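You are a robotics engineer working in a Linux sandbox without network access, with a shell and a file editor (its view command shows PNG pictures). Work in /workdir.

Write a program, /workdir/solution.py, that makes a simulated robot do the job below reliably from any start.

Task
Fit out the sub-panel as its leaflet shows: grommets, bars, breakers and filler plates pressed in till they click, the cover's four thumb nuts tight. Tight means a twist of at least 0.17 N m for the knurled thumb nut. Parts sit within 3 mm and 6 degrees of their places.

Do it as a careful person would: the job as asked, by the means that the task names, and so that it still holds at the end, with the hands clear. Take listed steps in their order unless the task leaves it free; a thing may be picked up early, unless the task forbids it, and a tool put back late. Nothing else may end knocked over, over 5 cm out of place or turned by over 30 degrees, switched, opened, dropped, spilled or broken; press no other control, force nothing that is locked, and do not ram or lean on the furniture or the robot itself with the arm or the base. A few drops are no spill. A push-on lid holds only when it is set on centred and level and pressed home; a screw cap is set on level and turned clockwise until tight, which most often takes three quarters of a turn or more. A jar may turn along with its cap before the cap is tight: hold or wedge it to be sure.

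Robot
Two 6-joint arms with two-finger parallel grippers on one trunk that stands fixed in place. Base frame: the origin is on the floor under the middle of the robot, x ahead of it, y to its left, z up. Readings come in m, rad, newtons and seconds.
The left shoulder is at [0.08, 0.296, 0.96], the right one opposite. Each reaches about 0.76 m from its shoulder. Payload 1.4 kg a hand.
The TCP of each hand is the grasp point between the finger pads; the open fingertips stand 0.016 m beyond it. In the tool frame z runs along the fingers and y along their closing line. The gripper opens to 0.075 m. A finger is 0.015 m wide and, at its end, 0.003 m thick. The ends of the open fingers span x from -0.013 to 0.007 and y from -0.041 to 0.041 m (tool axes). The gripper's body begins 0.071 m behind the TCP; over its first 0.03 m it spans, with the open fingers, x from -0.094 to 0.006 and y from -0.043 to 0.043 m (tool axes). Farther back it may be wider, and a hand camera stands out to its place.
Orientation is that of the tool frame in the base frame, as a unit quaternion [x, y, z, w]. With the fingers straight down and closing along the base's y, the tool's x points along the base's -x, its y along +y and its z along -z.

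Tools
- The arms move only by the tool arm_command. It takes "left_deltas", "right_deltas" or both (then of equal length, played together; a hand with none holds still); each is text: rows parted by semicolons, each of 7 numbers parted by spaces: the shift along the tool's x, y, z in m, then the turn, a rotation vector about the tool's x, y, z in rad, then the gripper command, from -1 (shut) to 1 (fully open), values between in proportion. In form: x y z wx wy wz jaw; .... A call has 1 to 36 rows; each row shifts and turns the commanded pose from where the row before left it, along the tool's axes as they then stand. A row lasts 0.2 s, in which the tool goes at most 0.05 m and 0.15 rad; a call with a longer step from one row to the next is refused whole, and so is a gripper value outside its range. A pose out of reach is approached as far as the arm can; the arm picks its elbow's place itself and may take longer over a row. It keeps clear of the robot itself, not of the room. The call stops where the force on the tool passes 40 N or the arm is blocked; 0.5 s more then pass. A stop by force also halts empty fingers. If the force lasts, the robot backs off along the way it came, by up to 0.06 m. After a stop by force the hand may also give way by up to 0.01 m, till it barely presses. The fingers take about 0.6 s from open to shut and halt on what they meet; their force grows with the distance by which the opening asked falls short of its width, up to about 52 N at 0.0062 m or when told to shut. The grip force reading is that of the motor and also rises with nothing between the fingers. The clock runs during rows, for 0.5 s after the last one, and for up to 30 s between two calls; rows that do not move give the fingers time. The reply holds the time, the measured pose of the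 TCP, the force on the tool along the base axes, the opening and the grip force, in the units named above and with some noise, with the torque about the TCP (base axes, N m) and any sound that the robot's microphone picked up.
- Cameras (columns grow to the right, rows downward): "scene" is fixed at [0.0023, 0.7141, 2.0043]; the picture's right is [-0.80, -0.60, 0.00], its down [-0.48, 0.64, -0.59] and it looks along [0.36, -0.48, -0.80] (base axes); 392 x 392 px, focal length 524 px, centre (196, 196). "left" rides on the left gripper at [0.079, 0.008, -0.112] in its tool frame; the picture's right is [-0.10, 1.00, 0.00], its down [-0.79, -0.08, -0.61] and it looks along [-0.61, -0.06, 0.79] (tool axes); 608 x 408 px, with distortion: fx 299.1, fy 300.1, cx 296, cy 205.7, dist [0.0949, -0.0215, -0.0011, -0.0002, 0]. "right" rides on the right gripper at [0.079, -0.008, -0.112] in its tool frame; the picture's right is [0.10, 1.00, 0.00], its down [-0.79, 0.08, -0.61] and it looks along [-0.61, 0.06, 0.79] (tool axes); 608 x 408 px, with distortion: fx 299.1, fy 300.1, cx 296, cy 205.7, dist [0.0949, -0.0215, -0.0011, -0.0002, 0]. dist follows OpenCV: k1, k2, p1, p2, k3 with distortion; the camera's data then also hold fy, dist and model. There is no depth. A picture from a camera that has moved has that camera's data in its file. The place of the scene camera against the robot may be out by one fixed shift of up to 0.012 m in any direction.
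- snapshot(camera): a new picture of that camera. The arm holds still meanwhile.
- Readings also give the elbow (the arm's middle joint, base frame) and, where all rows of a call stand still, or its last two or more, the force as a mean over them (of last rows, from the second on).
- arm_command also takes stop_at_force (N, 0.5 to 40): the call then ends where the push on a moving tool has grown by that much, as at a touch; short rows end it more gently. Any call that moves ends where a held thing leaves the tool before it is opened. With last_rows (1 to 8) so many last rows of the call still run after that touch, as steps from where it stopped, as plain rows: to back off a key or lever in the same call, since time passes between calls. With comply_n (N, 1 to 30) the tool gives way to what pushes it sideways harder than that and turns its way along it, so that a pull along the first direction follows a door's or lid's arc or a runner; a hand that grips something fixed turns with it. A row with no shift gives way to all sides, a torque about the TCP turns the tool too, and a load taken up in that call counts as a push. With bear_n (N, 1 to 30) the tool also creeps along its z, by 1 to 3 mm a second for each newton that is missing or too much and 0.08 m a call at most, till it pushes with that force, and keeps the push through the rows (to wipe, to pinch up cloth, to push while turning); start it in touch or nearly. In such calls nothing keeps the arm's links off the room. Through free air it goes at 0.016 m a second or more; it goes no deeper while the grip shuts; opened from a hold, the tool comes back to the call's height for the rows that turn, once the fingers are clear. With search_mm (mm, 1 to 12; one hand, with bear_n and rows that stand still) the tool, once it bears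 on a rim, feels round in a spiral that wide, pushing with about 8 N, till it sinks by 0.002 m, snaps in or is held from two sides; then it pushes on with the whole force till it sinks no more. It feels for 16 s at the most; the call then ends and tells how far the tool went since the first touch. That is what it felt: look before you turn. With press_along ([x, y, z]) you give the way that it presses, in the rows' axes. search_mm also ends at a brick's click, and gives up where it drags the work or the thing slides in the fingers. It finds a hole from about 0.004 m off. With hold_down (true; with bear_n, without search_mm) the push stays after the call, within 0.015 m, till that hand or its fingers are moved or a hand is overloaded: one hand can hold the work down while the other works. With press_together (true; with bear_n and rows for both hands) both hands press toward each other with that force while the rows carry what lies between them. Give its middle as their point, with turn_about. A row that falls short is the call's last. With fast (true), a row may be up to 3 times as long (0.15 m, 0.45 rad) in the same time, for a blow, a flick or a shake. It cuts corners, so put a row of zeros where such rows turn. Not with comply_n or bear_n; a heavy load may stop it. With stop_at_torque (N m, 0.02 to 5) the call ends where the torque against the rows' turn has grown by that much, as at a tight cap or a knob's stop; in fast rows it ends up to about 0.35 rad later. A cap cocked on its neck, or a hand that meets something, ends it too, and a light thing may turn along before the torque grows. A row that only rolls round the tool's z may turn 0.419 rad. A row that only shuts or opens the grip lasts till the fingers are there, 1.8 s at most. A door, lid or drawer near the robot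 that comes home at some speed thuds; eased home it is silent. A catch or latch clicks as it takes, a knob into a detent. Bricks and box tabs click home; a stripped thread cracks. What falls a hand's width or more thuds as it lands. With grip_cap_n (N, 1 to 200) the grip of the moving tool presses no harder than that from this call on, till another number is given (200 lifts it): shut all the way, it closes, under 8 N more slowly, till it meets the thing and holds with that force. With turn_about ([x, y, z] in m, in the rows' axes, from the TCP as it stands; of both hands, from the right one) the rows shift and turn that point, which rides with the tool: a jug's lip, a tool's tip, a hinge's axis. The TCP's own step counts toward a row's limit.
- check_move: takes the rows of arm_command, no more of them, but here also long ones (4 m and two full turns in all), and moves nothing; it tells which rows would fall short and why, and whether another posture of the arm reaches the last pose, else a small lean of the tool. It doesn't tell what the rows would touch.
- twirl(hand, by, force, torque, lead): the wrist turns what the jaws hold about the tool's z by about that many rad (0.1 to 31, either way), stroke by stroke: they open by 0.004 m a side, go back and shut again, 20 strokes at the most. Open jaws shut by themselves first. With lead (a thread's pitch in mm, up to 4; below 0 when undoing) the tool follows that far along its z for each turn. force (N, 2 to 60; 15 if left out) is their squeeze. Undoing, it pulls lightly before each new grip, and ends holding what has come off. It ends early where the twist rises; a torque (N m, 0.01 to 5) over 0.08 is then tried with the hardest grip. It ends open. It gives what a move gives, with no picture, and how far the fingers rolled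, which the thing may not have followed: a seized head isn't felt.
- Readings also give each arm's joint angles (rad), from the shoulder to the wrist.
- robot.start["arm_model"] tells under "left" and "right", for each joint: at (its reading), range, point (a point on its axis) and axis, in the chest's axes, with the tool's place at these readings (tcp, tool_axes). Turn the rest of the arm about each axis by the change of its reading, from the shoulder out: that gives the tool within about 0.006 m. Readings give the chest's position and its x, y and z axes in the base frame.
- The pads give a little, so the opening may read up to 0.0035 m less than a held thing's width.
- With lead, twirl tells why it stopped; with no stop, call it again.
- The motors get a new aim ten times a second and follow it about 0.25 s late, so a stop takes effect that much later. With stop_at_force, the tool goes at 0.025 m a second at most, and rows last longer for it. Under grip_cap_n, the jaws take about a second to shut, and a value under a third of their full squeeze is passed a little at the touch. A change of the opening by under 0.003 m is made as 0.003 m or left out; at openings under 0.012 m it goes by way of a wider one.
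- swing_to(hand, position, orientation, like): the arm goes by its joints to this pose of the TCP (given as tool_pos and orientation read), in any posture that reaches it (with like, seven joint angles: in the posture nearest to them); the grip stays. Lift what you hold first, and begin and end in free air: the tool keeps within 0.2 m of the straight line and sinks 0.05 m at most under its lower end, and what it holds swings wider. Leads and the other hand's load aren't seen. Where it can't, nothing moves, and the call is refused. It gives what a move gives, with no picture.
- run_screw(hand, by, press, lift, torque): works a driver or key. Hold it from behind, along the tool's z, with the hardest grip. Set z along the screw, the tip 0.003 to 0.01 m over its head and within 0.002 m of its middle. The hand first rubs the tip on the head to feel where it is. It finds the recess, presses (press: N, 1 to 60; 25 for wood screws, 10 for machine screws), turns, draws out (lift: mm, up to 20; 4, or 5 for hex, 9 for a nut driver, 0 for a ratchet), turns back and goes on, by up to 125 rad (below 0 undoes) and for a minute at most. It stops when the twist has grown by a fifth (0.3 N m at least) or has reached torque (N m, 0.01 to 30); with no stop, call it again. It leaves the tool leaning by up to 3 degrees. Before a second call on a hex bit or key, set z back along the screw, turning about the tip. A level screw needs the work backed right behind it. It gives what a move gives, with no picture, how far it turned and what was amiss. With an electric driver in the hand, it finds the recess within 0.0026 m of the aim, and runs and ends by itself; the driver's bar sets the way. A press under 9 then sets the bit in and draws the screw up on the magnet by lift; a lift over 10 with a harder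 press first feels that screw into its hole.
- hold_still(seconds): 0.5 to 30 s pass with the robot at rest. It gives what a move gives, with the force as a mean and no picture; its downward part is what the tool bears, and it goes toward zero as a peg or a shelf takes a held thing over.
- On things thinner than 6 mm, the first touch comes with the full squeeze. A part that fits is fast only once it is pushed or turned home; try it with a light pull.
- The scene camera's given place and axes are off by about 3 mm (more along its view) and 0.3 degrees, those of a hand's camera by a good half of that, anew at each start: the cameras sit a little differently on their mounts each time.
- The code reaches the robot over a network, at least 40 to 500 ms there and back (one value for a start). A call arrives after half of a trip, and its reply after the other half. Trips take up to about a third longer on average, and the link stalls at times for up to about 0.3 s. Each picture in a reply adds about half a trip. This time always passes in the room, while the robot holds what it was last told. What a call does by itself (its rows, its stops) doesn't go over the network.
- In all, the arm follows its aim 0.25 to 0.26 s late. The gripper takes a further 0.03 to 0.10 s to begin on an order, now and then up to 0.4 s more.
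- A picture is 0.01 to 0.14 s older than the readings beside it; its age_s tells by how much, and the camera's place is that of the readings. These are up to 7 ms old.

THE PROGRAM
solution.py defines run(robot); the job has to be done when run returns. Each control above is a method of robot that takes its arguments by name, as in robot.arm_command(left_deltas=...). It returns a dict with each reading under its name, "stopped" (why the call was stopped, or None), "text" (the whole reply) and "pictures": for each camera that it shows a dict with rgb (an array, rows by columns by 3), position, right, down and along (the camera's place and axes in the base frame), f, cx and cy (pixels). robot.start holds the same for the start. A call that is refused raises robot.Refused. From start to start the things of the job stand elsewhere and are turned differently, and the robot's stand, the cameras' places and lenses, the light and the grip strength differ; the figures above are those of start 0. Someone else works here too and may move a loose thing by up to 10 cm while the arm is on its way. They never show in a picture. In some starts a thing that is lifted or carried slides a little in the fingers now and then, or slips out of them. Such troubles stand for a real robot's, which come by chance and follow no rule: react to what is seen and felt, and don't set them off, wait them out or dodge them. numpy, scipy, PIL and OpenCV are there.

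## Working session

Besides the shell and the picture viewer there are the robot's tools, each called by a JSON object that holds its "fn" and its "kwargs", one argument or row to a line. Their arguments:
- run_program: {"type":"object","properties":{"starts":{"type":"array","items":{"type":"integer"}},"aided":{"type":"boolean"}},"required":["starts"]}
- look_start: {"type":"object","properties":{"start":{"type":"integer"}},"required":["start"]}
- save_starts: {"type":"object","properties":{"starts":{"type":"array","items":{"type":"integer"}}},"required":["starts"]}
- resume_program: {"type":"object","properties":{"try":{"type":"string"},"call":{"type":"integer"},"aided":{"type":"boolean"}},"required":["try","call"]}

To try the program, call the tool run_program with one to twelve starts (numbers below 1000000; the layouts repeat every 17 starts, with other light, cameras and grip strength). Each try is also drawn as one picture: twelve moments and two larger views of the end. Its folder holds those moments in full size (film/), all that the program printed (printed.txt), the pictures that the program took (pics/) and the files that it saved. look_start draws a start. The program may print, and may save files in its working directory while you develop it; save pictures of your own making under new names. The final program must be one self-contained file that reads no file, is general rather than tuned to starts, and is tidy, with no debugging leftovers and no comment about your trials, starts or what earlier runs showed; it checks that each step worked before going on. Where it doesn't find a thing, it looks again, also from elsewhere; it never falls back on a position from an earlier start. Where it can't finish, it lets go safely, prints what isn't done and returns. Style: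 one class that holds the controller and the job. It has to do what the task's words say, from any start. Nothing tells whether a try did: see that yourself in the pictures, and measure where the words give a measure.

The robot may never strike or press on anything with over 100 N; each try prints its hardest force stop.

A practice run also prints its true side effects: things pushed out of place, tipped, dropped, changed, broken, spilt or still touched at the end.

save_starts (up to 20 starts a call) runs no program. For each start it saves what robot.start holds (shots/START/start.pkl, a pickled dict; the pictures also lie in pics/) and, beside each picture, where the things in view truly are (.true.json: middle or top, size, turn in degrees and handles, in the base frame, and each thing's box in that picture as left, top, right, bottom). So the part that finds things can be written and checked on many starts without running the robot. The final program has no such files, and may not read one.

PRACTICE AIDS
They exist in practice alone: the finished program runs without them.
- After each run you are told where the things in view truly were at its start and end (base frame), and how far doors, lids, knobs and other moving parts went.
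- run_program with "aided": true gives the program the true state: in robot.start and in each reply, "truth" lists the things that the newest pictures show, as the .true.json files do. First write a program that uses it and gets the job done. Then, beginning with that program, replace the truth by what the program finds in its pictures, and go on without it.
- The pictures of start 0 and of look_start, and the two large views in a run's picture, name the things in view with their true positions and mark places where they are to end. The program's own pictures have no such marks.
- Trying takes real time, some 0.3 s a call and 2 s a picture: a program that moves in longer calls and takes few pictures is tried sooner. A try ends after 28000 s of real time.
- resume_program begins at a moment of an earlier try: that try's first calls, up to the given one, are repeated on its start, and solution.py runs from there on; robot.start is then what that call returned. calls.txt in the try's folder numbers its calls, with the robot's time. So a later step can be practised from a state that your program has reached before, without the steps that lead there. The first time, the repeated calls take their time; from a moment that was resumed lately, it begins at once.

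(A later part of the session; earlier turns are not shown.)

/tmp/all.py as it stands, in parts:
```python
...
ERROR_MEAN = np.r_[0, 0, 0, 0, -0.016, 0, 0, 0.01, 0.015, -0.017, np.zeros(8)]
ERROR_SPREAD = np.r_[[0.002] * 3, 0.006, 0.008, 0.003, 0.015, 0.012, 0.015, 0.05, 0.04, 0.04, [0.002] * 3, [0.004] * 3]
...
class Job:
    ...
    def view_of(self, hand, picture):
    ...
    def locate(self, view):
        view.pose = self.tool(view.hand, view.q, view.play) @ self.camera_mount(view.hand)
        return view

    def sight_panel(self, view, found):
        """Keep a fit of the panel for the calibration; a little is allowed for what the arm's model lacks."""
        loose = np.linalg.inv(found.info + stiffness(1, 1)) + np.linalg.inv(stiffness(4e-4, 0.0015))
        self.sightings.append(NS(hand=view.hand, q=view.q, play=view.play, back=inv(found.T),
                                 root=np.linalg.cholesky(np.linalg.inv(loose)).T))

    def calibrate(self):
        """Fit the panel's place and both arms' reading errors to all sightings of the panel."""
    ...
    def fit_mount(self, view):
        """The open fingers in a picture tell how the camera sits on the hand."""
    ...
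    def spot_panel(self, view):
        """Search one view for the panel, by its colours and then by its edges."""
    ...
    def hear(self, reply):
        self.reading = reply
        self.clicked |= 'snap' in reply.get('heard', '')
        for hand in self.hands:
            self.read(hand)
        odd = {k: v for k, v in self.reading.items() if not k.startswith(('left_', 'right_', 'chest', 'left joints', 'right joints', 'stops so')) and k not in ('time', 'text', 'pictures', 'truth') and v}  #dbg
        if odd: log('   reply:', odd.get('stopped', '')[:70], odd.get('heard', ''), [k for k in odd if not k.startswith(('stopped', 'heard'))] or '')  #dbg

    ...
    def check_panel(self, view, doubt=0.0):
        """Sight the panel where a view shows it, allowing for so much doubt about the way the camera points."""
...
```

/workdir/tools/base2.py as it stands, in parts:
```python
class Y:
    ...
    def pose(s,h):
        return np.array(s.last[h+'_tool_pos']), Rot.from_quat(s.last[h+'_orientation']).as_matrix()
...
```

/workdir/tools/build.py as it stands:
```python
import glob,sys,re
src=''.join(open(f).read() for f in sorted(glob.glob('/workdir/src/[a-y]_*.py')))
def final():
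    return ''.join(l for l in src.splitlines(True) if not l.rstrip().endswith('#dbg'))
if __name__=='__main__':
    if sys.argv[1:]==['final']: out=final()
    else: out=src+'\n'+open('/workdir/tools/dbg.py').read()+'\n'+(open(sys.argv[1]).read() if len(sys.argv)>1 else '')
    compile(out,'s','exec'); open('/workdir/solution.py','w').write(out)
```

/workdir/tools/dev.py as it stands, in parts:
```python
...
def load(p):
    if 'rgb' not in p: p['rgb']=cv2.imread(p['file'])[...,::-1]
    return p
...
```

```bash
cd /workdir; cat src/j_seat.py; cat tools/full.py; cat tools/dbg.py
```

```text
    # ------------------------------------------------------------ seating a part

    def seen_pose(self, view, thing, pose, at, spread):
        """Where a view shows a fixed thing (None: the panel), judged at one place on it."""
        back = inv(view.pose)
        others = [(model, back @ T) for model, T in self.scene(thing)[1 if thing else 2:]]
        found = fit(view, thing.kind.model if thing else PANEL, back @ pose, others, stiffness(spread, 0.004, at), (5, 3, 2, 1.5))
        if found: log(f'   local {found.score:.2f} {found.count}', (twist(inv(pose @ at) @ view.pose @ found.T @ at) * 1000).round(1))  #dbg
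        return view.pose @ found.T if found and found.score > 0.45 and found.count > 80 else pose

    def sight_seat(self, hand, seat):
        """Look at the held part and at its seat (given on the panel); gives the tool's pose that would seat it."""
        view = self.look(hand, 'hover')
        if not self.fit_held(view, hand):
            raise Setback('the part does not show in the fingers')
        if hand.held.kind.name.endswith('breaker'):
            self.check_ends(view, hand)
        panel = self.seen_pose(view, None, self.panel, seat, 0.001)
        for cover in self.parts if hand.held.kind.name == 'filler plate' else ():
            if cover.kind.name == 'cover':
                at = inv(cover.pose) @ self.panel @ seat
                shift = put(inv(panel) @ self.seen_pose(view, cover, cover.pose, at, 0.0015), at[:3, 3]) - seat[:3, 3]
                seat = frame(shift * (0.3, 1, 0)) @ seat
        return panel @ seat @ hand.grip.tool

    def hover(self, hand, seat):
        """Bring the held part as near over its seat as it can go untouched; gives the tool's pose that would seat it."""
        part, heights, sides = hand.held, np.arange(0.11, 0.011, -0.002), np.outer((0, 0.003, -0.003), self.panel[:3, X])
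        poses = lifted(frame(sides)[:, None] @ self.panel @ seat, heights)
        room = gaps(self.scene(part)[1:], put(poses, part.kind.skin)).min(-1)
        clear = np.cumprod(room > 0.004, 1).sum(1)
        side = np.argmax(clear + (3, 0, 0))
        high, low = heights[clear[0] - 1] + 0.003, heights[clear[side] - 1]
        self.rest(self.other(hand))
        self.travel(hand, self.raised(hand, lifted(self.panel @ seat @ hand.grip.tool, high), 0.02))
        for step in range(2):
            T = self.sight_seat(hand, seat)
            for height in (high, low)[:1 + step * bool(side)]:
                goal = lifted(frame(sides[side]) @ T, height)
                self.slide(hand, goal)
                self.settle(hand, goal, 0.001, self.foot(hand))
        return T

    @staticmethod
    def foot(hand):
        return inv(hand.grip.tool)[:3, 3]

    def lower(self, hand, T):
        """Let the held part down over its place till a light push sinks it no more; gives its height."""
        point = self.foot(hand)
        lowest, stalls = self.miss(hand, T, point)[Z], 0
        trace = []  #dbg
        while stalls < 3 and lowest > -0.006:
            if stalls < 2:
                self.correct(hand, lifted(T, self.miss(hand, T, point)[Z] - 0.003 - 0.001 * stalls), point, 0, False)
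            else:
                self.press(hand, T, np.outer((1, 2, 2), -UP), point)
            height = self.miss(hand, T, point)[Z]
            lowest, stalls = (height, 0) if height < lowest - 0.001 else (lowest, stalls + 1)
            trace.append(' '.join(map(str, (self.panel[:3, :3].T @ self.miss(hand, T, point) * 1000).round(1))) + ' |')  #dbg
        log('   down', len(trace), *trace[-2:])  #dbg
        return self.miss(hand, T, point)[Z]

    def wiggle(self, hand, T, sway):
        """Rub the held part round over its seat under a light load, so that it drops in where it is caught on a rim."""
        angle, size = np.arange(34) * 0.55, np.r_[np.linspace(0.25, 1, 30), 0.75, 0.5, 0.25, 0] * sway
        self.press(hand, T, np.c_[size * np.cos(angle), size * np.sin(angle), np.full(34, -2.0)], self.foot(hand))
        log('   wiggled', (self.panel[:3, :3].T @ self.miss(hand, T, self.foot(hand)) * 1000).round(1))  #dbg
        return self.miss(hand, T, self.foot(hand))[Z]

    def enter(self, hand, seat, depth, sway):
        """Feel the held part into its seat; yields the tool's pose each time that it sinks to within a depth of it."""
        T, deflections = self.hover(hand, seat), 0
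        for count, nudge in enumerate(NUDGES):
            if count:
                self.slide(hand, lifted(self.tool(hand), 0.008))
                T = self.sight_seat(hand, seat)
            aim = frame(self.panel[:3, :2] @ nudge) @ T
            self.settle(hand, lifted(aim, self.miss(hand, T, self.foot(hand))[Z]), 0.001, self.foot(hand), 5, 0.003)
            height = self.lower(hand, aim)
            for _ in range(3):
                if sway and height > -0.0005:
                    before, height = height, self.wiggle(hand, aim, sway)
                    if height < depth or height > before - 0.0015:
                        break
                    height = self.lower(hand, aim)
            miss = self.miss(hand, T, self.foot(hand))
            if height < depth and norm(miss[:2]) < 0.005:
                yield frame(miss * (1, 1, 0)) @ T
            deflections += norm((miss - self.panel[:3, :2] @ nudge)[:2]) > 0.0045
            if deflections > 2:
                break

    def leave(self, hand, pose, spare):
        part = hand.held
        self.let_go(hand, spare)
        part.pose, part.fitted = pose, True
        self.withdraw(hand)
        return part

    def push_home(self, hand, seat):
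        """Press the held part into its seat, ever harder till it clicks."""
        self.clicked, ramp = False, np.r_[np.linspace(0.1, 1, 10), 1, 1, 1, np.linspace(0.85, 0, 7)]
        depth = {'grommet': 0.006, 'filler plate': 0.003}.get(hand.held.kind.name, 0.004)
        for hardest, T in zip((25, 30, 36), self.enter(hand, seat, depth, SWAY)):
            for force in np.linspace(14, hardest, 3):
                try:
                    self.press(hand, T, np.outer(force * ramp, -UP), self.foot(hand))
                except Setback:
                    self.check_hold(hand)
                    self.regain(hand)
                log(f'   thrust {force:.0f}', (self.panel[:3, :3].T @ self.miss(hand, T, self.foot(hand)) * 1000).round(1), np.degrees(twist(inv(self.panel @ seat) @ self.tool(hand) @ inv(hand.grip.tool))[3:]).round(1), self.clicked)  #dbg
                if self.clicked:
                    self.leave(hand, self.panel @ seat, 0.005)
                    return True
        return False

    def lay_cover(self, hand, seat):
        for _ in self.enter(hand, seat, 0.004, SWAY):
            cover = self.leave(hand, self.panel @ seat, 0.012)
            self.recheck(self.look(hand, 'laid'), cover)
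            return True
        return False

    def start_nut(self, hand, seat):
        for _ in self.enter(hand, seat, 0.011, 0):
            self.leave(hand, self.panel @ seat, 0.012).turns = 0
            return True
        return False

    # ------------------------------------------------------------ winding a nut down

    def best_arc(self, nut):
        """The hand, and its poses in steps of 3 degrees clockwise, that turn a nut the farthest in one stroke."""
        grips, best = grips_of(nut.kind.name), NS(value=0)
        tools = lifted((nut.pose @ about(Z, np.radians(np.arange(0, -720, -3))))[:, None] @ grips.tool, 0.001)
        for hand in self.hands:
            postures = self.joints(hand, tools[:120])
            free = (slack(hand.arm, postures) > 0.08) & (tools[0, :, Z, Z] < -0.4)
            free[free] = self.arm_room(hand, postures[free], self.obstacles(nut), 0.038) > 0.0015
            for bend, worth in ((0.8, 1), (0, 0.5)):
                run = np.zeros(len(grips.tool), int)
                for i, row in enumerate(np.tile(free & (postures[..., 2] > bend), (2, 1))):
                    run = np.minimum((run + 1) * row, 80)
                    value = run * worth * grips.worth * tools[0, :, Z, Z] ** 2
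                    k = value.argmax()
                    if value[k] > best.value:
                        best = NS(value=value[k], hand=hand, tools=tools[i + 1 - run[k]:i + 1, k], grip=subset(grips, k))
        if best.value < 1:
            raise Setback('no hand can turn the nut')
        return best

    def grip_nut(self, hand, T, point, squeeze):
        self.settle(hand, T, 0.0012, point, tries=5)
        self.set_jaw(hand, 0, grip_cap_n=squeeze)
        log(f'   nut gripped {hand.width * 1000:.1f}')  #dbg
        if abs(hand.width - 0.023) > 0.003:
            raise Setback('the nut is not between the fingers')

    def twist_on(self, hand):
        """The twist on a nut, as both the wrist's lag and the reading show it."""
        lag = (hand.aim - hand.q - hand.bias - STICTION)[5] * SPRINGS[5] / -self.tool(hand)[Z, Z]
        if lag > 0.15: log(f'   twist {lag:.2f}/{hand.moment[Z]:.2f}')  #dbg
        return min(lag, hand.moment[Z])

    def turn(self, hand, pieces, **options):
        """Turn the gripped nut along an arc, piece by piece; True as soon as it takes the full twist."""
        for piece in pieces:
            self.move(hand, self.joints(hand, piece), free=False, **options)
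            if self.twist_on(hand) > TIGHT:
                return True
        return False

    def wind(self, nut):
        """Turn a nut down its stud stroke by stroke, till it takes the full twist."""
        arc = self.best_arc(nut)
        hand, point, limit, snug, tight = arc.hand, inv(arc.grip.tool)[:3, 3], max(9, nut.turns + 3), False, False
        log(f'   arc {hand.name} {len(arc.tools) * 3} lean {np.degrees(np.arccos(-arc.tools[0, Z, Z])):.0f}')  #dbg
        self.rest(self.other(hand))
        hand.jaw = 2 * 0.038 / FULL_OPENING - 1
        self.travel(hand, self.raised(hand, arc.tools[0], 0.04))
        at = inv(self.panel) @ nut.pose
        tools = frame(put(self.seen_pose(self.look(hand, 'nut'), None, self.panel, at, 0.001), at[:3, 3]) - nut.pose[:3, 3]) @ arc.tools
        self.settle(hand, lifted(tools[0], 0.02), 0.002, point)
        self.slide(hand, tools[0])
        while nut.turns < limit:
            self.grip_nut(hand, tools[0], point, 35 if nut.turns < 5 and not snug else 200)
            if snug:
                tight, snug = self.turn(hand, tools[1:12, None]), False
            else:
                late = nut.turns + len(tools) / 120 > 5.3
                try:
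                    pieces = np.array_split(tools[1:], late * len(tools) // 20 + 1)
                    snug = self.turn(hand, pieces, stop_at_torque=0.25 if late else 0.35) or nut.turns > 7
                except Setback:
                    snug = True
                log(f'   stroke {nut.turns:.1f}', hand.moment, ((hand.aim - hand.q) * 1000).round(), (self.miss(hand, tools[0], point) * 1000).round(1))  #dbg
            done = norm(twist(inv(tools) @ self.tool(hand))[:, 3:]).argmin()
            nut.turns += (done + 1) / 120
            self.set_jaw(hand, 0.038, grip_cap_n=200)
            if hand.astray:
                self.regain(hand)
            if tight:
                break
            self.move(hand, self.joints(hand, tools[done::-1]))
        self.withdraw(hand)
        log(f'   wound {nut.turns:.1f}', tight)  #dbg
        return tight
import traceback
def trial(*a):
    try: trial_(*a)
    except Exception: log('CRASH',traceback.format_exc()); print('crash')
    import resource; log('mem',resource.getrusage(0).ru_maxrss//1000,'cpu',_time.process_time())
def trial_(robot,tasks,J=None):
    if J is None: J=Job(Recorder(robot)); J.survey()
    bad=[]
    for i in tasks:
        tk=LEAFLET[i]
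        checkpoint(J,'task %d'%i)
        t=_time.process_time(); ok=J.do(tk); log('RESULT',i,tk.kind.name,tk.place,ok,'tries',J.mishaps+1,'cpu %.0f'%(_time.process_time()-t))
        if not ok:
            bad.append(i)
            if len(bad)>1 or i==12: break
            try:
                J.recover()
                if J.holder(): J.put_down(J.holder())
            except Setback: break
    J.clear_away()
    checkpoint(J,'end'); print('undone',bad)

def run(robot): trial(robot,range(19))
import pickle as _pickle, time as _time
np.set_printoptions(suppress=True,linewidth=200)
_out=None; _rec=None; _n=[0,0.0]
def log(*a):
    global _out
    _out=_out or open('log.txt','w'); print('[%d %.0f]'%tuple(_n),*a,file=_out,flush=True)
class Recorder:
    def __init__(s,robot):
        s.r=robot; s.Refused=robot.Refused; s.start=robot.start; s.f=open('rec.pkl','wb'); s.keep('start',{},robot.start)
    def keep(s,name,k,r):
        _pickle.dump((name,k,{a:({c:{x:y for x,y in p.items() if x!='rgb'} for c,p in b.items()} if a=='pictures' else b) for a,b in r.items()}),s.f); s.f.flush()
        _n[1]=r.get('time',_n[1])
    def __getattr__(s,name):
        def call(**k):
            if _n[1]>6000: raise SystemError('out of time')
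            r=getattr(s.r,name)(**k); _n[0]+=1; s.keep(name,k,r); return r
        return call
_views=[]
def keep(J,view,tag):
    name=lambda p:p.kind.name
    _pickle.dump(dict(call=_n[0],tag=tag,hand=view.hand.name,pose=view.pose,f=view.f,centre=view.centre,rgb=cv2.imencode('.png',view.rgb)[1],valid=np.packbits(view.valid),whole=np.packbits(view.whole),panel=J.panel,
        parts=[(name(p),p.pose) for p in J.parts],mount=J.camera_mount(view.hand),hands=[(h.name,J.tool(h),h.width,[i for i,p in enumerate(J.parts) if p is h.held]) for h in J.hands]),open('views.pkl','ab'))
    log('   view',len(_views),tag); _views.append(0)
import io as _io, base64 as _b64, zlib as _zlib
def _statics():
    out={}
    for n,k in KINDS.items():
        out['k'+n]=k
        for i,r in enumerate(k.rests): out['r%d'%i+n]=r
    for i,t in enumerate(LEAFLET): out['t%d'%i]=t
    return out
def checkpoint(J,tag=''):
    ids={id(v):k for k,v in _statics().items()}
    class P(_pickle.Pickler):
        def persistent_id(s,o): return ids.get(id(o))
    b=_io.BytesIO(); P(b).dump({k:v for k,v in vars(J).items() if k not in('robot','reading','views')})
    open(f'state_{_n[0]}.txt','w').write(_b64.b64encode(_zlib.compress(b.getvalue())).decode()); log('CHECKPOINT',_n[0],tag)
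def restore(robot,blob,n=0):
    S=_statics()
    class U(_pickle.Unpickler):
        def persistent_load(s,k): return S[k]
    J=Job.__new__(Job); vars(J).update(U(_io.BytesIO(_zlib.decompress(_b64.b64decode(blob)))).load()); J.robot=robot; J.reading=robot.start if robot else None; J.views=[]; _n[0]=n
    return J
```

```bash
cd /workdir; cat tools/show.py; cat tools/sg; cat tools/r; sed -n 1,200p tools/dev.py; grep -n "found\|view\|SEARCH" runs/041_start40/log.txt | head -70
```

```text
# show.py run '[view numbers]' scale cols [crop half-size w,h] [marks]
from dev import *
V=kept(sys.argv[1]); idx=eval(sys.argv[2]); sc=float(sys.argv[3]); w,h=eval(sys.argv[5])[:2] if len(sys.argv)>5 else (304,204); c=(eval(sys.argv[5])+(0,0))[2:4] if len(sys.argv)>5 else (0,0)
idx=[i for i,v in enumerate(V) if v.tag in idx.split(',')] if isinstance(idx,str) else list(idx)
sheet([overlay(V[i],sc,(304-c[0]-w,204-c[1]-h,304-c[0]+w,204-c[1]+h),marks=len(sys.argv)<7) for i in idx],int(sys.argv[4]),labels=[f'{i} {V[i].tag}' for i in idx])
#!/usr/bin/env python3
# sg RUN task[,task..] | from to : compact log
import sys,glob,re
f=glob.glob(f'/workdir/runs/{sys.argv[1]}*/log.txt')[0]
L=[(int(m[1]),m[2]) for l in open(f) if (m:=re.match(r'\[(\d+) \d+\] (.*)',l))]
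if len(sys.argv)>3: spans=[(int(sys.argv[2]),int(sys.argv[3]))]
else:
    spans=[]
    for t in sys.argv[2].split(','):
        i=next(i for i,(n,s) in enumerate(L) if s.endswith('task '+t) and 'CHECK' in s)
        j=next((n for n,s in L[i:] if s.startswith('RESULT')),L[-1][0]); spans.append((L[i][0]+(t!='0')*0,j))
for a,b in spans:
    out=[];view=''
    for n,s in L:
        if not a<=n<=b: continue
        s=re.sub(r'\s+',' ',s.strip()).replace('[ ','[').replace(' ]',']')
        w=s.split()[0]
        if w=='view': view=s.split()[1]; continue
        if w in('settle','panel','held','local','recheck','wiggled','identify','CHECKPOINT','stroke','nut','twist','regain','reply:','offered','RESULT') or w=='thrust' and 'False' in s: continue
        if w=='travel':
            r=int(s.split('room')[1].split()[0])
            if r<-3: out.append(f'T{r}')
            continue
        if w=='closed':
            x=s.split(); 
            if abs(float(x[1])-float(x[3])+1.2)>3: out.append(f'closed {x[1]}/{x[3]}')
            continue
        if w=='down': s='dn '+s.split('|')[-2].strip()
        s=s.replace(' breaker','').replace('depth ','d').replace('value ','v').replace('then ','>').replace('thumb ','')
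        s=re.sub(r'\[0?(-?0?\.\d{1,3})\d* (-?)0?(\.\d{1,3})\d* [\d.]+\]',r'(\1 \2\3)',s)
        if w=='SEARCH': s='SEARCH '+s.split()[1]
        if w=='thrust': s='click'+s.split()[1]
        if w=='FORGET': s='FORGET'+s[6:]+' v'+view
        if w in('pick','SETBACK','FAILED','hand','stand','ASIDE','PUSH'): s=f'\n{n} '+s
        out.append(s[:125])
    lines=' | '.join(out).replace(' | \n','\n').split('\n'); key=lambda l:re.sub(r'[-\d.]+','',l); prev=None;k=0
    for l in lines+['']:
        if key(l)==prev and l: k+=1; continue
        if k: print(f'    ... {k} more alike')
        k=0; prev=key(l)
        if l: print(l[:420])
#!/bin/bash
# run a script from stdin with dev imported
cd /workdir/tools; f=/workdir/tools/_tmp$$.py; (echo "from dev import *"; cat) > $f; python3 $f "$@"; rm $f
import pickle, glob, sys, time
import build,os
open('/tmp/all.py','w').write(build.src); exec(compile(build.src,'/tmp/all.py','exec'))
np.set_printoptions(suppress=True,linewidth=200)
def log(*a):
    if os.environ.get('V'): print(*a)
def draw(v, items, scale=2, crop=None, gamma=1):
    im = cv2.resize((255*(v.rgb/255.)**gamma).astype(np.uint8), None, fx=scale, fy=scale, interpolation=cv2.INTER_CUBIC)
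    for uv, col in items:
        for p in uv: cv2.circle(im, tuple(int(x) for x in np.round(((p + 0.5) * scale - 0.5) * 8)), 6, col, -1, cv2.LINE_AA, 3)
    if crop is not None: 
        c=[int(max(0,x)*scale) for x in crop]; im = im[c[1]:c[3], c[0]:c[2]]
    return np.ascontiguousarray(cv2.rotate(im, cv2.ROTATE_180)[..., ::-1])
def sheet(ims,cols,out='/tmp/m.png',labels=None):
    H=max(i.shape[0] for i in ims);W=max(i.shape[1] for i in ims)
    ims=[cv2.copyMakeBorder(i,0,H-i.shape[0],0,W-i.shape[1],0) for i in ims]
    for i,l in zip(ims,labels or []): cv2.putText(i,str(l),(3,13),0,0.42,(0,255,255),1)
    while len(ims)%cols: ims.append(np.zeros_like(ims[0]))
    cv2.imwrite(out,np.vstack([np.hstack(ims[i:i+cols]) for i in range(0,len(ims),cols)]))
def tcp(last,h): return frame(last[h+'_tool_pos'],Rotation.from_quat(last[h+'_orientation']).as_rotvec())
def records(run,pics=False):
    out=[]; f=open(f'/workdir/runs/{run}/rec.pkl','rb')
    while True:
        try: out.append(pickle.load(f))
        except (EOFError,pickle.UnpicklingError): break
    if pics:
        files={c:sorted(glob.glob(f'/workdir/runs/{run}/pics/*_{c}.png'),key=lambda f:int(f.split('/')[-1].split('_')[0])) for c in('left','right','scene')}
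        for i,r in enumerate(out):
            for c,p in r[2].get('pictures',{}).items():
                p['file']=files[c].pop(0)
                if pics==True or i==0: load(p)
    return out
def load(p):
    if 'rgb' not in p: p['rgb']=cv2.imread(p['file'])[...,::-1]
    return p
def topmap(J,hi=(),k=420):
    im=np.full((int(0.62*k),int(1.3*k),3),(150,180,200),np.uint8); px=lambda P:np.c_[(0.62-P[:,1])*k,(0.8-P[:,0])*k]
    for m,T in J.scene()[1:]:
        for s in sorted(m.solids,key=lambda s:put(T,s.pts)[:,2].max()):
            cv2.fillConvexPoly(im,cv2.convexHull((px(put(T,s.pts))*8).astype(np.int32)),list(PAINTS.values())[s.paint][::-1],cv2.LINE_AA,3)
    for P in hi: cv2.circle(im,tuple(px(P[None])[0].astype(int)),5,(255,0,255),-1)
    for h in J.hands: cv2.circle(im,tuple(px(np.array([[0.06,0.3*h.side]]))[0].astype(int)),int(0.67*k),(0,0,0),1)
    return im
def keep(*a): pass
def checkpoint(*a): pass
def kept(run):
    out=[]; f=open(glob.glob(f'/workdir/runs/{run}*/views.pkl')[0],'rb')
    while True:
        try: out.append(NS(**pickle.load(f)))
        except (EOFError,pickle.UnpicklingError): return out
def opened(v):
    if v.rgb.ndim<3:
        v.rgb=cv2.imdecode(v.rgb,1); H,W=v.rgb.shape[:2]; v.size=np.array([W,H]); v.log=np.log(cv2.GaussianBlur(v.rgb.astype(np.float32),(0,0),0.8)+20)
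        v.valid,v.whole=[np.unpackbits(a)[:H*W].reshape(H,W)>0 for a in(v.valid,v.whole)]
    return v
def overlay(v,scale=1,crop=None,gamma=0.7,marks=True):
    opened(v); b=inv(v.pose); things=[(PANEL,b@v.panel)]+[(KINDS[n].model,b@T) for n,T in v.parts]; hs=[x for n,T,w,_ in v.hands for x in hand_shapes(w,b@T,PALM)]
    items=[(outline(v,m,T,[t for t in things if t[1] is not T]+hs).uv[::2 if scale<2 else 1],(0,255,0) if m is PANEL else (255,0,255)) for m,T in things] if marks else []
    return draw(v,items,scale,crop,gamma)
def state(run,call):
    G=globals()
    if 'restore' not in G:
        s=open('/workdir/tools/dbg.py').read(); exec(s[s.index('import io as _io'):].replace('def checkpoint','def _cp'),G); G['_pickle']=pickle; G['_n']=[0,0]
    return restore(None,open(glob.glob(f'/workdir/runs/{run}*/state_{call}.txt')[0]).read())
def states(run): return sorted(int(f.split('_')[-1][:-4]) for f in glob.glob(f'/workdir/runs/{run}*/state_*.txt'))
1:[24 45]    view 0 survey
2:[24 45]    view 1 survey
3:[24 45]    view 2 survey
4:[24 45]    view 3 survey
5:[24 45]    view 4 survey
6:[24 45]    view 5 survey
7:[24 45]    view 6 survey
8:[24 45]    view 7 survey
9:[24 45]    view 8 survey
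10:[24 45]    view 9 survey
11:[24 45] SEARCH 6 None ['cover', '30 A breaker', '20 A breaker', '15 A breaker', 'neutral bar', 'ground bar', 'filler plate', 'grommet', 'thumb nut']
14:[26 60]    view 10 search
17:[29 71]    view 11 search
20:[32 78]    view 12 search
23:[35 85]    view 13 search
26:[38 94]    view 14 search
29:[41 106]    view 15 search
30:[41 106] found 30 A breaker [0.416 0.354 0.765] 0.50 52248
31:[41 106] found 20 A breaker [0.535 0.449 0.752] 0.57 26879
32:[41 106] found 15 A breaker [0.536 0.346 0.752] 0.61 19080
33:[41 106] found 15 A breaker [0.254 0.019 0.752] 0.41 16740
34:[41 106] found 20 A breaker [0.295 0.195 0.752] 0.47 12123
35:[41 106] found 20 A breaker [0.516 0.2   0.778] 0.57 6773
36:[41 106] found 15 A breaker [0.49  0.263 0.778] 0.54 6047
37:[41 106] found ground bar [0.429 0.474 0.748] 0.60 20863
38:[41 106] found grommet [0.215 0.081 0.751] 0.70 2756
39:[41 106] found grommet [0.327 0.496 0.751] 0.70 2392
40:[41 106] found thumb nut [0.267 0.104 0.748] 0.56 1003
41:[41 106] found grommet [ 0.28  -0.181  0.751] 0.53 694
42:[41 106] found thumb nut [ 0.202 -0.053  0.748] 0.42 522
43:[41 106] found thumb nut [ 0.299 -0.032  0.748] 0.55 164
44:[41 106] SEARCH 4 None ['cover', 'neutral bar', 'filler plate', 'thumb nut']
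47:[44 147]    view 16 search
49:[46 152]    view 17 search
52:[49 161]    view 18 search
56:[52 171]    view 19 search
57:[52 171] found neutral bar [0.331 0.348 0.748] 0.53 20069
58:[52 171] found filler plate [0.244 0.316 0.75 ] 0.58 17702
59:[52 171] found filler plate [0.404 0.249 0.75 ] 0.63 10970
60:[52 171] SEARCH 4 None ['cover', 'thumb nut']
63:[55 195]    view 20 search
66:[58 203]    view 21 search
69:[61 212]    view 22 search
72:[64 223]    view 23 search
77:[67 238]    view 24 inspect
84:[81 253]    view 25 held
90:[83 260]    view 26 hover
95:[92 270]    view 27 hover
109:[119 318]    view 28 inspect
117:[126 328] SEARCH 3 [ 0.27679569 -0.18105531  0.75033552] ['cover', 'grommet', 'thumb nut']
119:[128 333]    view 29 search
121:[130 337]    view 30 search
123:[132 342]    view 31 search
124:[132 342] found cover [ 0.36  -0.382  0.751] 0.40 48512
125:[132 342] found grommet [ 0.287 -0.154  0.751] 0.43 2841
126:[132 342] found thumb nut [ 0.207 -0.16   0.748] 0.47 2836
131:[135 360]    view 32 inspect
133:[135 360] SEARCH 2 [ 0.28697256 -0.15362957  0.75055   ] ['grommet']
136:[137 364]    view 33 search
139:[140 374]    view 34 search
142:[142 383]    view 35 inspect
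147:[142 383] SEARCH 2 [0.21491282 0.0807932  0.75055   ] ['grommet', 'thumb nut']
149:[144 386]    view 36 search
151:[146 391]    view 37 search
152:[146 391] found grommet [0.209 0.049 0.751] 0.39 1308
153:[146 391] found thumb nut [ 0.284 -0.058  0.748] 0.58 589
156:[148 403]    view 38 inspect
160:[148 403] SEARCH 2 [0.20861583 0.04923568 0.75055   ] ['15 A breaker', 'grommet']
162:[150 408]    view 39 search
165:[153 420]    view 40 search
```

```bash
cd /workdir; cd tools; python3 show.py 041_start40 '[0,2,5,6,7,8,9,20,28]' 1 3
```

```text
(no output)
```

View /tmp/m.png

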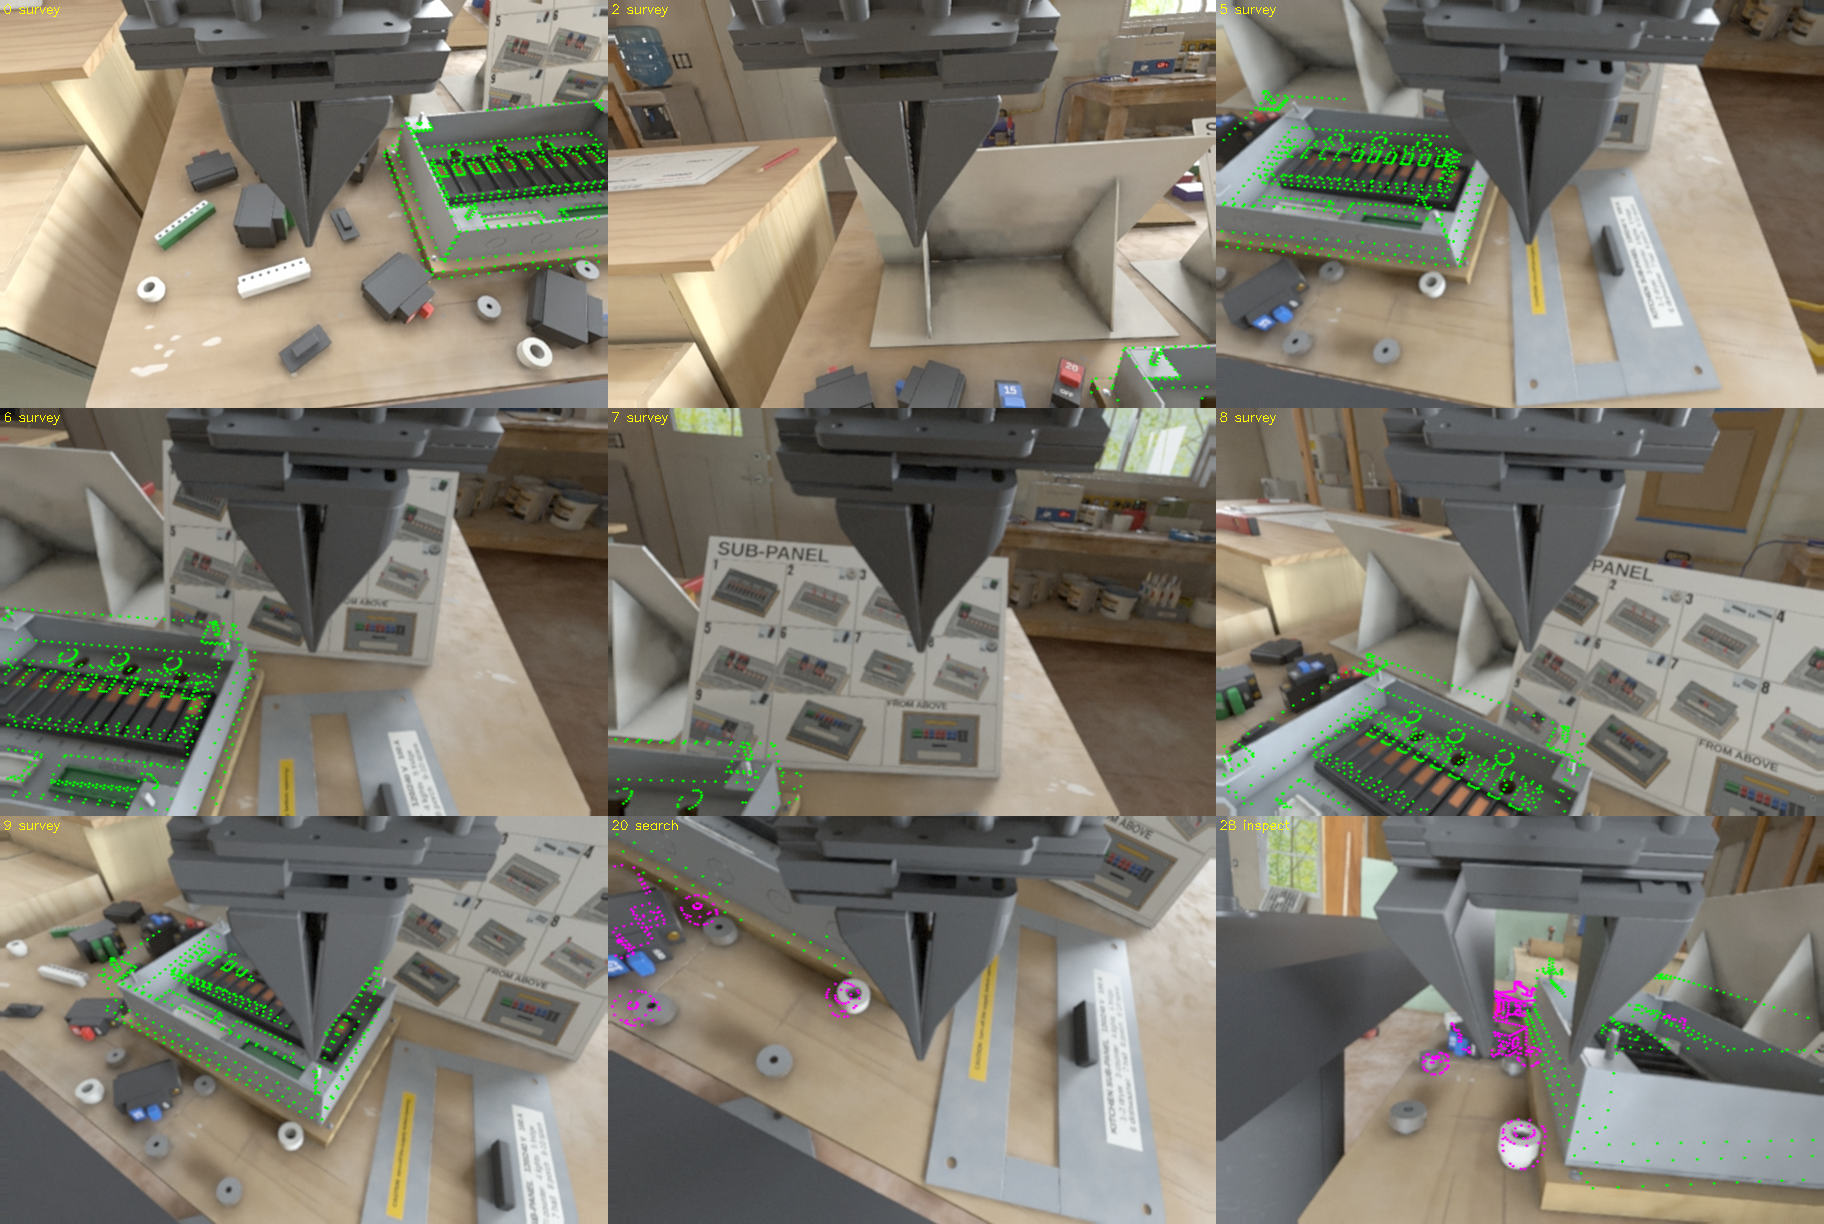

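```bash
cd /workdir; cat tools/d1.py; ls runs | tr '\n' ' ' | tail -c 1500; ls tools; cat tools/par
```

```text
from dev import *
import resource
NAMES={'panel cover':'cover','cable grommet':'grommet','thirty amp breaker':'30 A breaker','twenty amp breaker':'20 A breaker','fifteen amp breaker':'15 A breaker','knurled thumb nut':'thumb nut'}
def tkind(t): return KINDS[NAMES.get(t['name'],t['name'])]
def rundir(s): return sorted(glob.glob(f'/workdir/runs/03[47]_start{s}'))[-1].split('/')[-1]
def truths(run):
    out=[]
    for n,k,r in records(run):
        for t in r.get('truth',[]):
            if t['name'] in NAMES or t['name'] in KINDS:
                if not any(o['name']==t['name'] and norm(np.subtract(o['centre'],t['centre']))<0.005 for o in out): out.append(t)
    return out
def data(s,n=16):
    run=rundir(s); R=records(run,'files'); J=Job(NS(start=R[0][2])); V=[]
    f=f'/workdir/data/cal2_{s}_{n}.pkl'; cached=os.path.exists(f) and not os.environ.get('RECAL')
    if not cached:
        for h in J.hands: J.fit_mount(J.view_of(h,R[0][2]['pictures'][h.name]))
    for name,k,r in R[1:]:
        if name=='snapshot':
            if len(V)<n: h=J.hands[k['camera']=='right']; V.append(J.view_of(h,load(r['pictures'][h.name]))); del r['pictures'][h.name]['rgb']
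        else: J.hear(r)
    if cached:
        J.panel,J.hands[0].errors,J.hands[1].errors=pickle.load(open(f,'rb'))
    else:
        for v in V[:10]:
            found=J.spot_panel(v)
            if found: J.panel=v.pose@found.T; J.sight_panel(v,found)
        for doubt in (0.04,0.015):
            J.calibrate(); J.sightings=[]
            for v in V[:10]: J.check_panel(J.locate(v),doubt)
        J.calibrate()
        for v in V[10:]:
            c=len(J.sightings); J.check_panel(J.locate(v))
            if len(J.sightings)>c: J.calibrate()
        pickle.dump((J.panel,J.hands[0].errors,J.hands[1].errors),open(f,'wb'))
    for v in V: J.locate(v)
    return J,V,truths(run)
def compare(J,TR):
    A=np.array([put(p.pose,p.kind.middle) for p in J.parts]); B=np.array([t['centre'] for t in TR]); M=np.eye(2); o=np.zeros(2)
    for it in range(3):
        d=norm((A[:,None,:2]@M+o)-B[None,:,:2]); j=d.argmin(0); ok=d.min(0)<0.025/(1+it*0.6); a,b=A[j[ok],:2],B[ok,:2]
        u,_,vt=np.linalg.svd((a-a.mean(0)).T@(b-b.mean(0))); M=u@vt; o=b.mean(0)-a.mean(0)@M
    out=[];err=[];good=set()
    for t,jj,dd in zip(TR,j,d.min(0)):
        p=J.parts[jj]; tilt=np.degrees(np.arccos(p.pose[2,2].clip(-1,1))); k=tkind(t)
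        dy=(np.degrees(twist(p.pose)[5])-t['yaw']+180/max(1,k.turns))%(360/max(1,k.turns))-180/max(1,k.turns) if t['tilt']<5 and k.turns else 0
        if dd>0.007 or p.kind is not k or abs(tilt-t['tilt'])>10 or abs(dy)>6: out.append(f"MISS {k.name} {t['centre']} t{t['tilt']:.0f} -> "+(f"{p.kind.name} d={dd*1000:.0f} t{tilt:.0f} dy{dy:.0f} sc {p.score:.2f}" if dd<0.02 else 'none'))
        else: err.append(dd*1000)
        if dd<0.02: good.add(jj)
    for i,p in enumerate(J.parts):
        if i not in good and sum(tkind(t) is p.kind for t in TR)==p.kind.count: out.append(f"EXTRA {p.kind.name} {put(p.pose,p.kind.middle).round(3)} {p.score:.2f} {p.merit:.0f}")
    J.align=(M,o)
    return out,err
if __name__=='__main__':
  for s in eval(sys.argv[1]):
    J,V,TR=data(s,int(sys.argv[2]) if len(sys.argv)>2 else 16); t=time.time()
    J.find_parts(V); out,err=compare(J,TR)
    print(s,'%.0fs'%(time.time()-t),len(J.parts),'/',len(TR),'err %.1f %.1f'%(np.mean(err),np.max(err)),*['%s %.2f/%.0f'%(f[0].name[-5:],min([p.score for p in J.parts if p.kind in f],default=0),min([p.merit for p in J.parts if p.kind in f],default=0)) for f in FAMILIES],resource.getrusage(0).ru_maxrss//1000,'MB',flush=True)
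    for o in out[:7]: print('    ',o)
002_start1 003_start0 004_start0 005_start0 005_start1 005_start2 005_start3 005_start4 005_start5 005_start6 005_start7 005_start8 006_start10 006_start11 006_start12 006_start13 006_start14 006_start15 006_start16 006_start9 007_start15 007_start6 008_start0 009_start0 010_start0 011_start0 012_start0 013_start0 014_start0 015_start8 016_start8 017_start8 018_start0 019_start8 020_start8 021_start10 021_start6 021_start8 022_start8 023_start10 023_start6 024_start6 025_start10 025_start8 026_start10 026_start6 027_start6 028_start6 029_start6 030_start6 031_start6 032_start10 032_start11 032_start6 032_start8 033_start8 034_start17 034_start18 034_start19 034_start20 034_start21 034_start22 034_start23 034_start24 034_start25 034_start26 034_start27 034_start28 037_start29 037_start30 037_start31 037_start32 037_start33 037_start35 037_start36 037_start39 038_start23 038_start29 038_start31 038_start32 038_start33 038_start35 038_start36 038_start39 039_start31 040_start31 041_start34 041_start37 041_start40 041_start42 041_start43 041_start45 041_start47 041_start48 x035_s24 a1.py
arm.py
ba.py
ba2.py
base.py
base2.py
build.py
cal3.py
cal4.py
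calfit.py
clumsy.py
crop.py
d1.py
d10.py
d2.py
d3.py
d4.py
d5.py
d6.py
d7.py
d8.py
d9.py
dbg.py
dev.py
dry.py
ed.py
exp.py
full.py
h1.py
h2.py
h3.py
h4.py
h5.py
hm.py
hm2.py
hm3.py
hm4.py
hm5.py
k1.py
k2.py
k3.py
k4.py
kin.py
lg
mont.py
p1.py
p2.py
p3.py
p4.py
p5.py
panel_new.py
par
pm.py
prof
r
res.py
rs
seg
sg
show.py
stats.py
t1.py
t10.py
t11.py
t12.py
t2.py
t3.py
t4.py
t5.py
t6.py
t7.py
t8.py
t9.py
tr.py
tune.py
vis.py
x1.py
x2.py
x3.py
#!/bin/bash
# par script listA listB [args]
export OMP_NUM_THREADS=1 OPENBLAS_NUM_THREADS=1; cd /workdir/tools
timeout 560 python3 -u $1 "$2" $4 $5 > /tmp/a.txt 2>&1 & timeout 560 python3 -u $1 "$3" $4 $5 > /tmp/b.txt 2>&1; wait; cat /tmp/a.txt /tmp/b.txt
```

```bash
cd /workdir/tools; cat > c1.py <<'E'
# calibration replay: per view spot_panel outcome and final calibration quality
from dev import *
def survey_views(run,n=10):
    f=open(f'/workdir/runs/{run}/rec.pkl','rb'); R=[]; c=0
    while c<n:
        try: R.append(pickle.load(f))
        except EOFError: break
        c+=R[-1][0]=='snapshot'
    files={c:sorted(glob.glob(f'/workdir/runs/{run}/pics/*_{c}.png'),key=lambda f:int(f.split('/')[-1].split('_')[0])) for c in('left','right','scene')}
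    for r in R:
        for c,p in r[2].get('pictures',{}).items():
            p['file']=files[c].pop(0)
            if r is R[0] or r[0]=='snapshot': load(p)
    J=Job(NS(start=R[0][2])); V=[]
    for h in J.hands: J.fit_mount(J.view_of(h,R[0][2]['pictures'][h.name]))
    for name,k,r in R[1:]:
        if name=='snapshot': h=J.hands[k['camera']=='right']; V.append(J.view_of(h,r['pictures'][h.name]))
        else: J.hear(r)
    return J,V
if __name__=='__main__':
  for run in eval(sys.argv[1]):
    J,V=survey_views(run); s=''
    for v in V:
        found=J.spot_panel(v); s+=' '+('%.2f/%d'%(found.score,found.count) if found else '-')
        if found: J.panel=v.pose@found.T; J.sight_panel(v,found)
    print(run,s)
    for doubt in (0.04,0.015):
        J.calibrate(); J.sightings=[]; s=''
        for v in V:
            f=J.check_panel(J.locate(v),doubt); s+=' '+('%.2f/%d'%(f.score,f.count) if f else '-')
        print('    ',s)
    J.calibrate(); print('    ',[((h.errors-ERROR_MEAN)/ERROR_SPREAD).round(1)[6:12] for h in J.hands],flush=True)
E
./par c1.py "['041_start40','041_start34','041_start37','041_start42']" "['041_start43','041_start45','041_start47','041_start48']"
```

```text
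041_start40  0.51/1101 0.57/776 - 0.57/1107 0.49/1161 - - - - -
      0.51/1101 0.57/776 0.62/123 0.57/1107 0.49/1162 0.39/1314 0.44/1295 0.40/181 0.44/1009 0.39/1172
      0.51/1102 0.56/776 0.62/123 0.57/1107 0.49/1162 0.36/1343 0.42/1284 0.28/172 0.41/1014 0.36/1148
     [array([ 0. , -0.4, -0.4, -0.5, -0.9, -0.2]), array([0., 0., 0., 0., 0., 0.])]
041_start34  0.56/732 - - 0.57/1472 - - 0.54/1423 0.54/1369 - -
      0.56/727 0.58/899 0.62/377 0.57/1471 0.62/192 0.62/278 0.53/1424 0.53/1369 0.55/1533 0.58/186
      0.56/727 0.58/900 0.62/377 0.57/1471 0.62/192 0.62/278 0.54/1422 0.53/1368 0.55/1533 0.58/185
     [array([-1. , -0.6,  0.5,  0.3, -0.5, -0.8]), array([-0.7,  0.1,  0.4,  1.4, -0.1, -0.5])]
041_start37  - - - - - - - - - 0.54/1059
      0.49/602 0.57/247 0.30/34 0.53/1104 0.47/1171 0.49/849 0.56/1699 0.53/763 0.53/961 0.54/1059
      0.59/596 0.62/244 0.86/12 0.54/1118 0.51/1141 0.49/849 0.56/1699 0.53/763 0.53/962 0.54/1059
     [array([-0.1, -1.4, -0.8, -0.9,  0.2, -1.2]), array([-1.1, -0.2, -0.9, -0.3, -0.4,  0.5])]
041_start42  0.50/1192 0.56/1008 - - - - - - - -
      0.50/1193 0.56/1009 0.60/330 0.57/1503 0.48/794 0.40/1353 0.44/1437 0.43/502 0.42/1352 0.41/755
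      0.50/1190 0.56/1009 0.60/329 0.57/1503 0.49/792 0.39/1357 0.43/1445 0.38/498 0.42/1353 0.38/768
     [array([-0. ,  0. , -0.4,  0.5,  0.3, -0.8]), array([0., 0., 0., 0., 0., 0.])]
041_start43  0.51/1062 0.57/1027 - 0.56/1560 - - - 0.46/719 - -
      0.52/1062 0.57/1026 0.60/437 0.56/1560 0.52/399 0.43/1094 0.43/1397 0.46/719 0.44/1492 0.55/457
      0.51/1062 0.57/1026 0.60/437 0.56/1560 0.53/398 0.43/1079 0.43/1388 0.47/721 0.44/1490 0.54/450
     [array([-0.4, -0.7, -0.5,  0.3,  0.2, -1.4]), array([-1.2, -0.1, -0.4,  0.4, -0.1,  0.6])]
041_start45  - 0.50/1248 - - 0.46/668 0.46/1129 0.49/1133 - 0.51/1646 0.46/600
      0.44/1256 0.50/1246 0.47/530 0.47/1478 0.43/685 0.46/1128 0.49/1128 0.51/476 0.51/1647 0.45/594
      0.44/1257 0.50/1246 0.47/530 0.47/1478 0.43/684 0.46/1124 0.49/1128 0.49/476 0.51/1647 0.46/558
     [array([-1.4, -0.6, -0.2,  0.3, -0.8,  0.1]), array([-0.6,  0.3, -0.3,  1.1,  0.5,  0.3])]
041_start47  0.54/1054 - - - 0.52/786 - 0.65/1605 - - -
      0.54/1055 0.60/779 0.62/234 0.59/1517 0.51/786 0.56/1162 0.65/1604 0.68/763 0.65/1266 0.58/890
      0.54/1056 0.60/779 0.61/233 0.59/1517 0.51/783 0.56/1161 0.65/1605 0.68/763 0.65/1266 0.58/890
     [array([-0.3, -0.3, -0.4, -0.5,  0.3,  1.8]), array([-0.5,  0.4, -0.6, -0.1, -0. , -0.8])]
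041_start48  - - - - - 0.66/1281 0.72/1292 - - 0.67/1338
      0.55/580 0.56/226 - 0.60/776 0.47/1341 0.66/1280 0.72/1292 0.78/180 0.78/575 0.66/1338
      0.55/576 0.55/227 - 0.61/776 0.48/1349 0.66/1280 0.72/1292 0.78/180 0.77/576 0.67/1338
     [array([-0.3, -0.2, -0.2,  0.4,  0.1, -0.8]), array([-1. ,  0.1,  0. ,  1. , -0.2, -1.7])]
```

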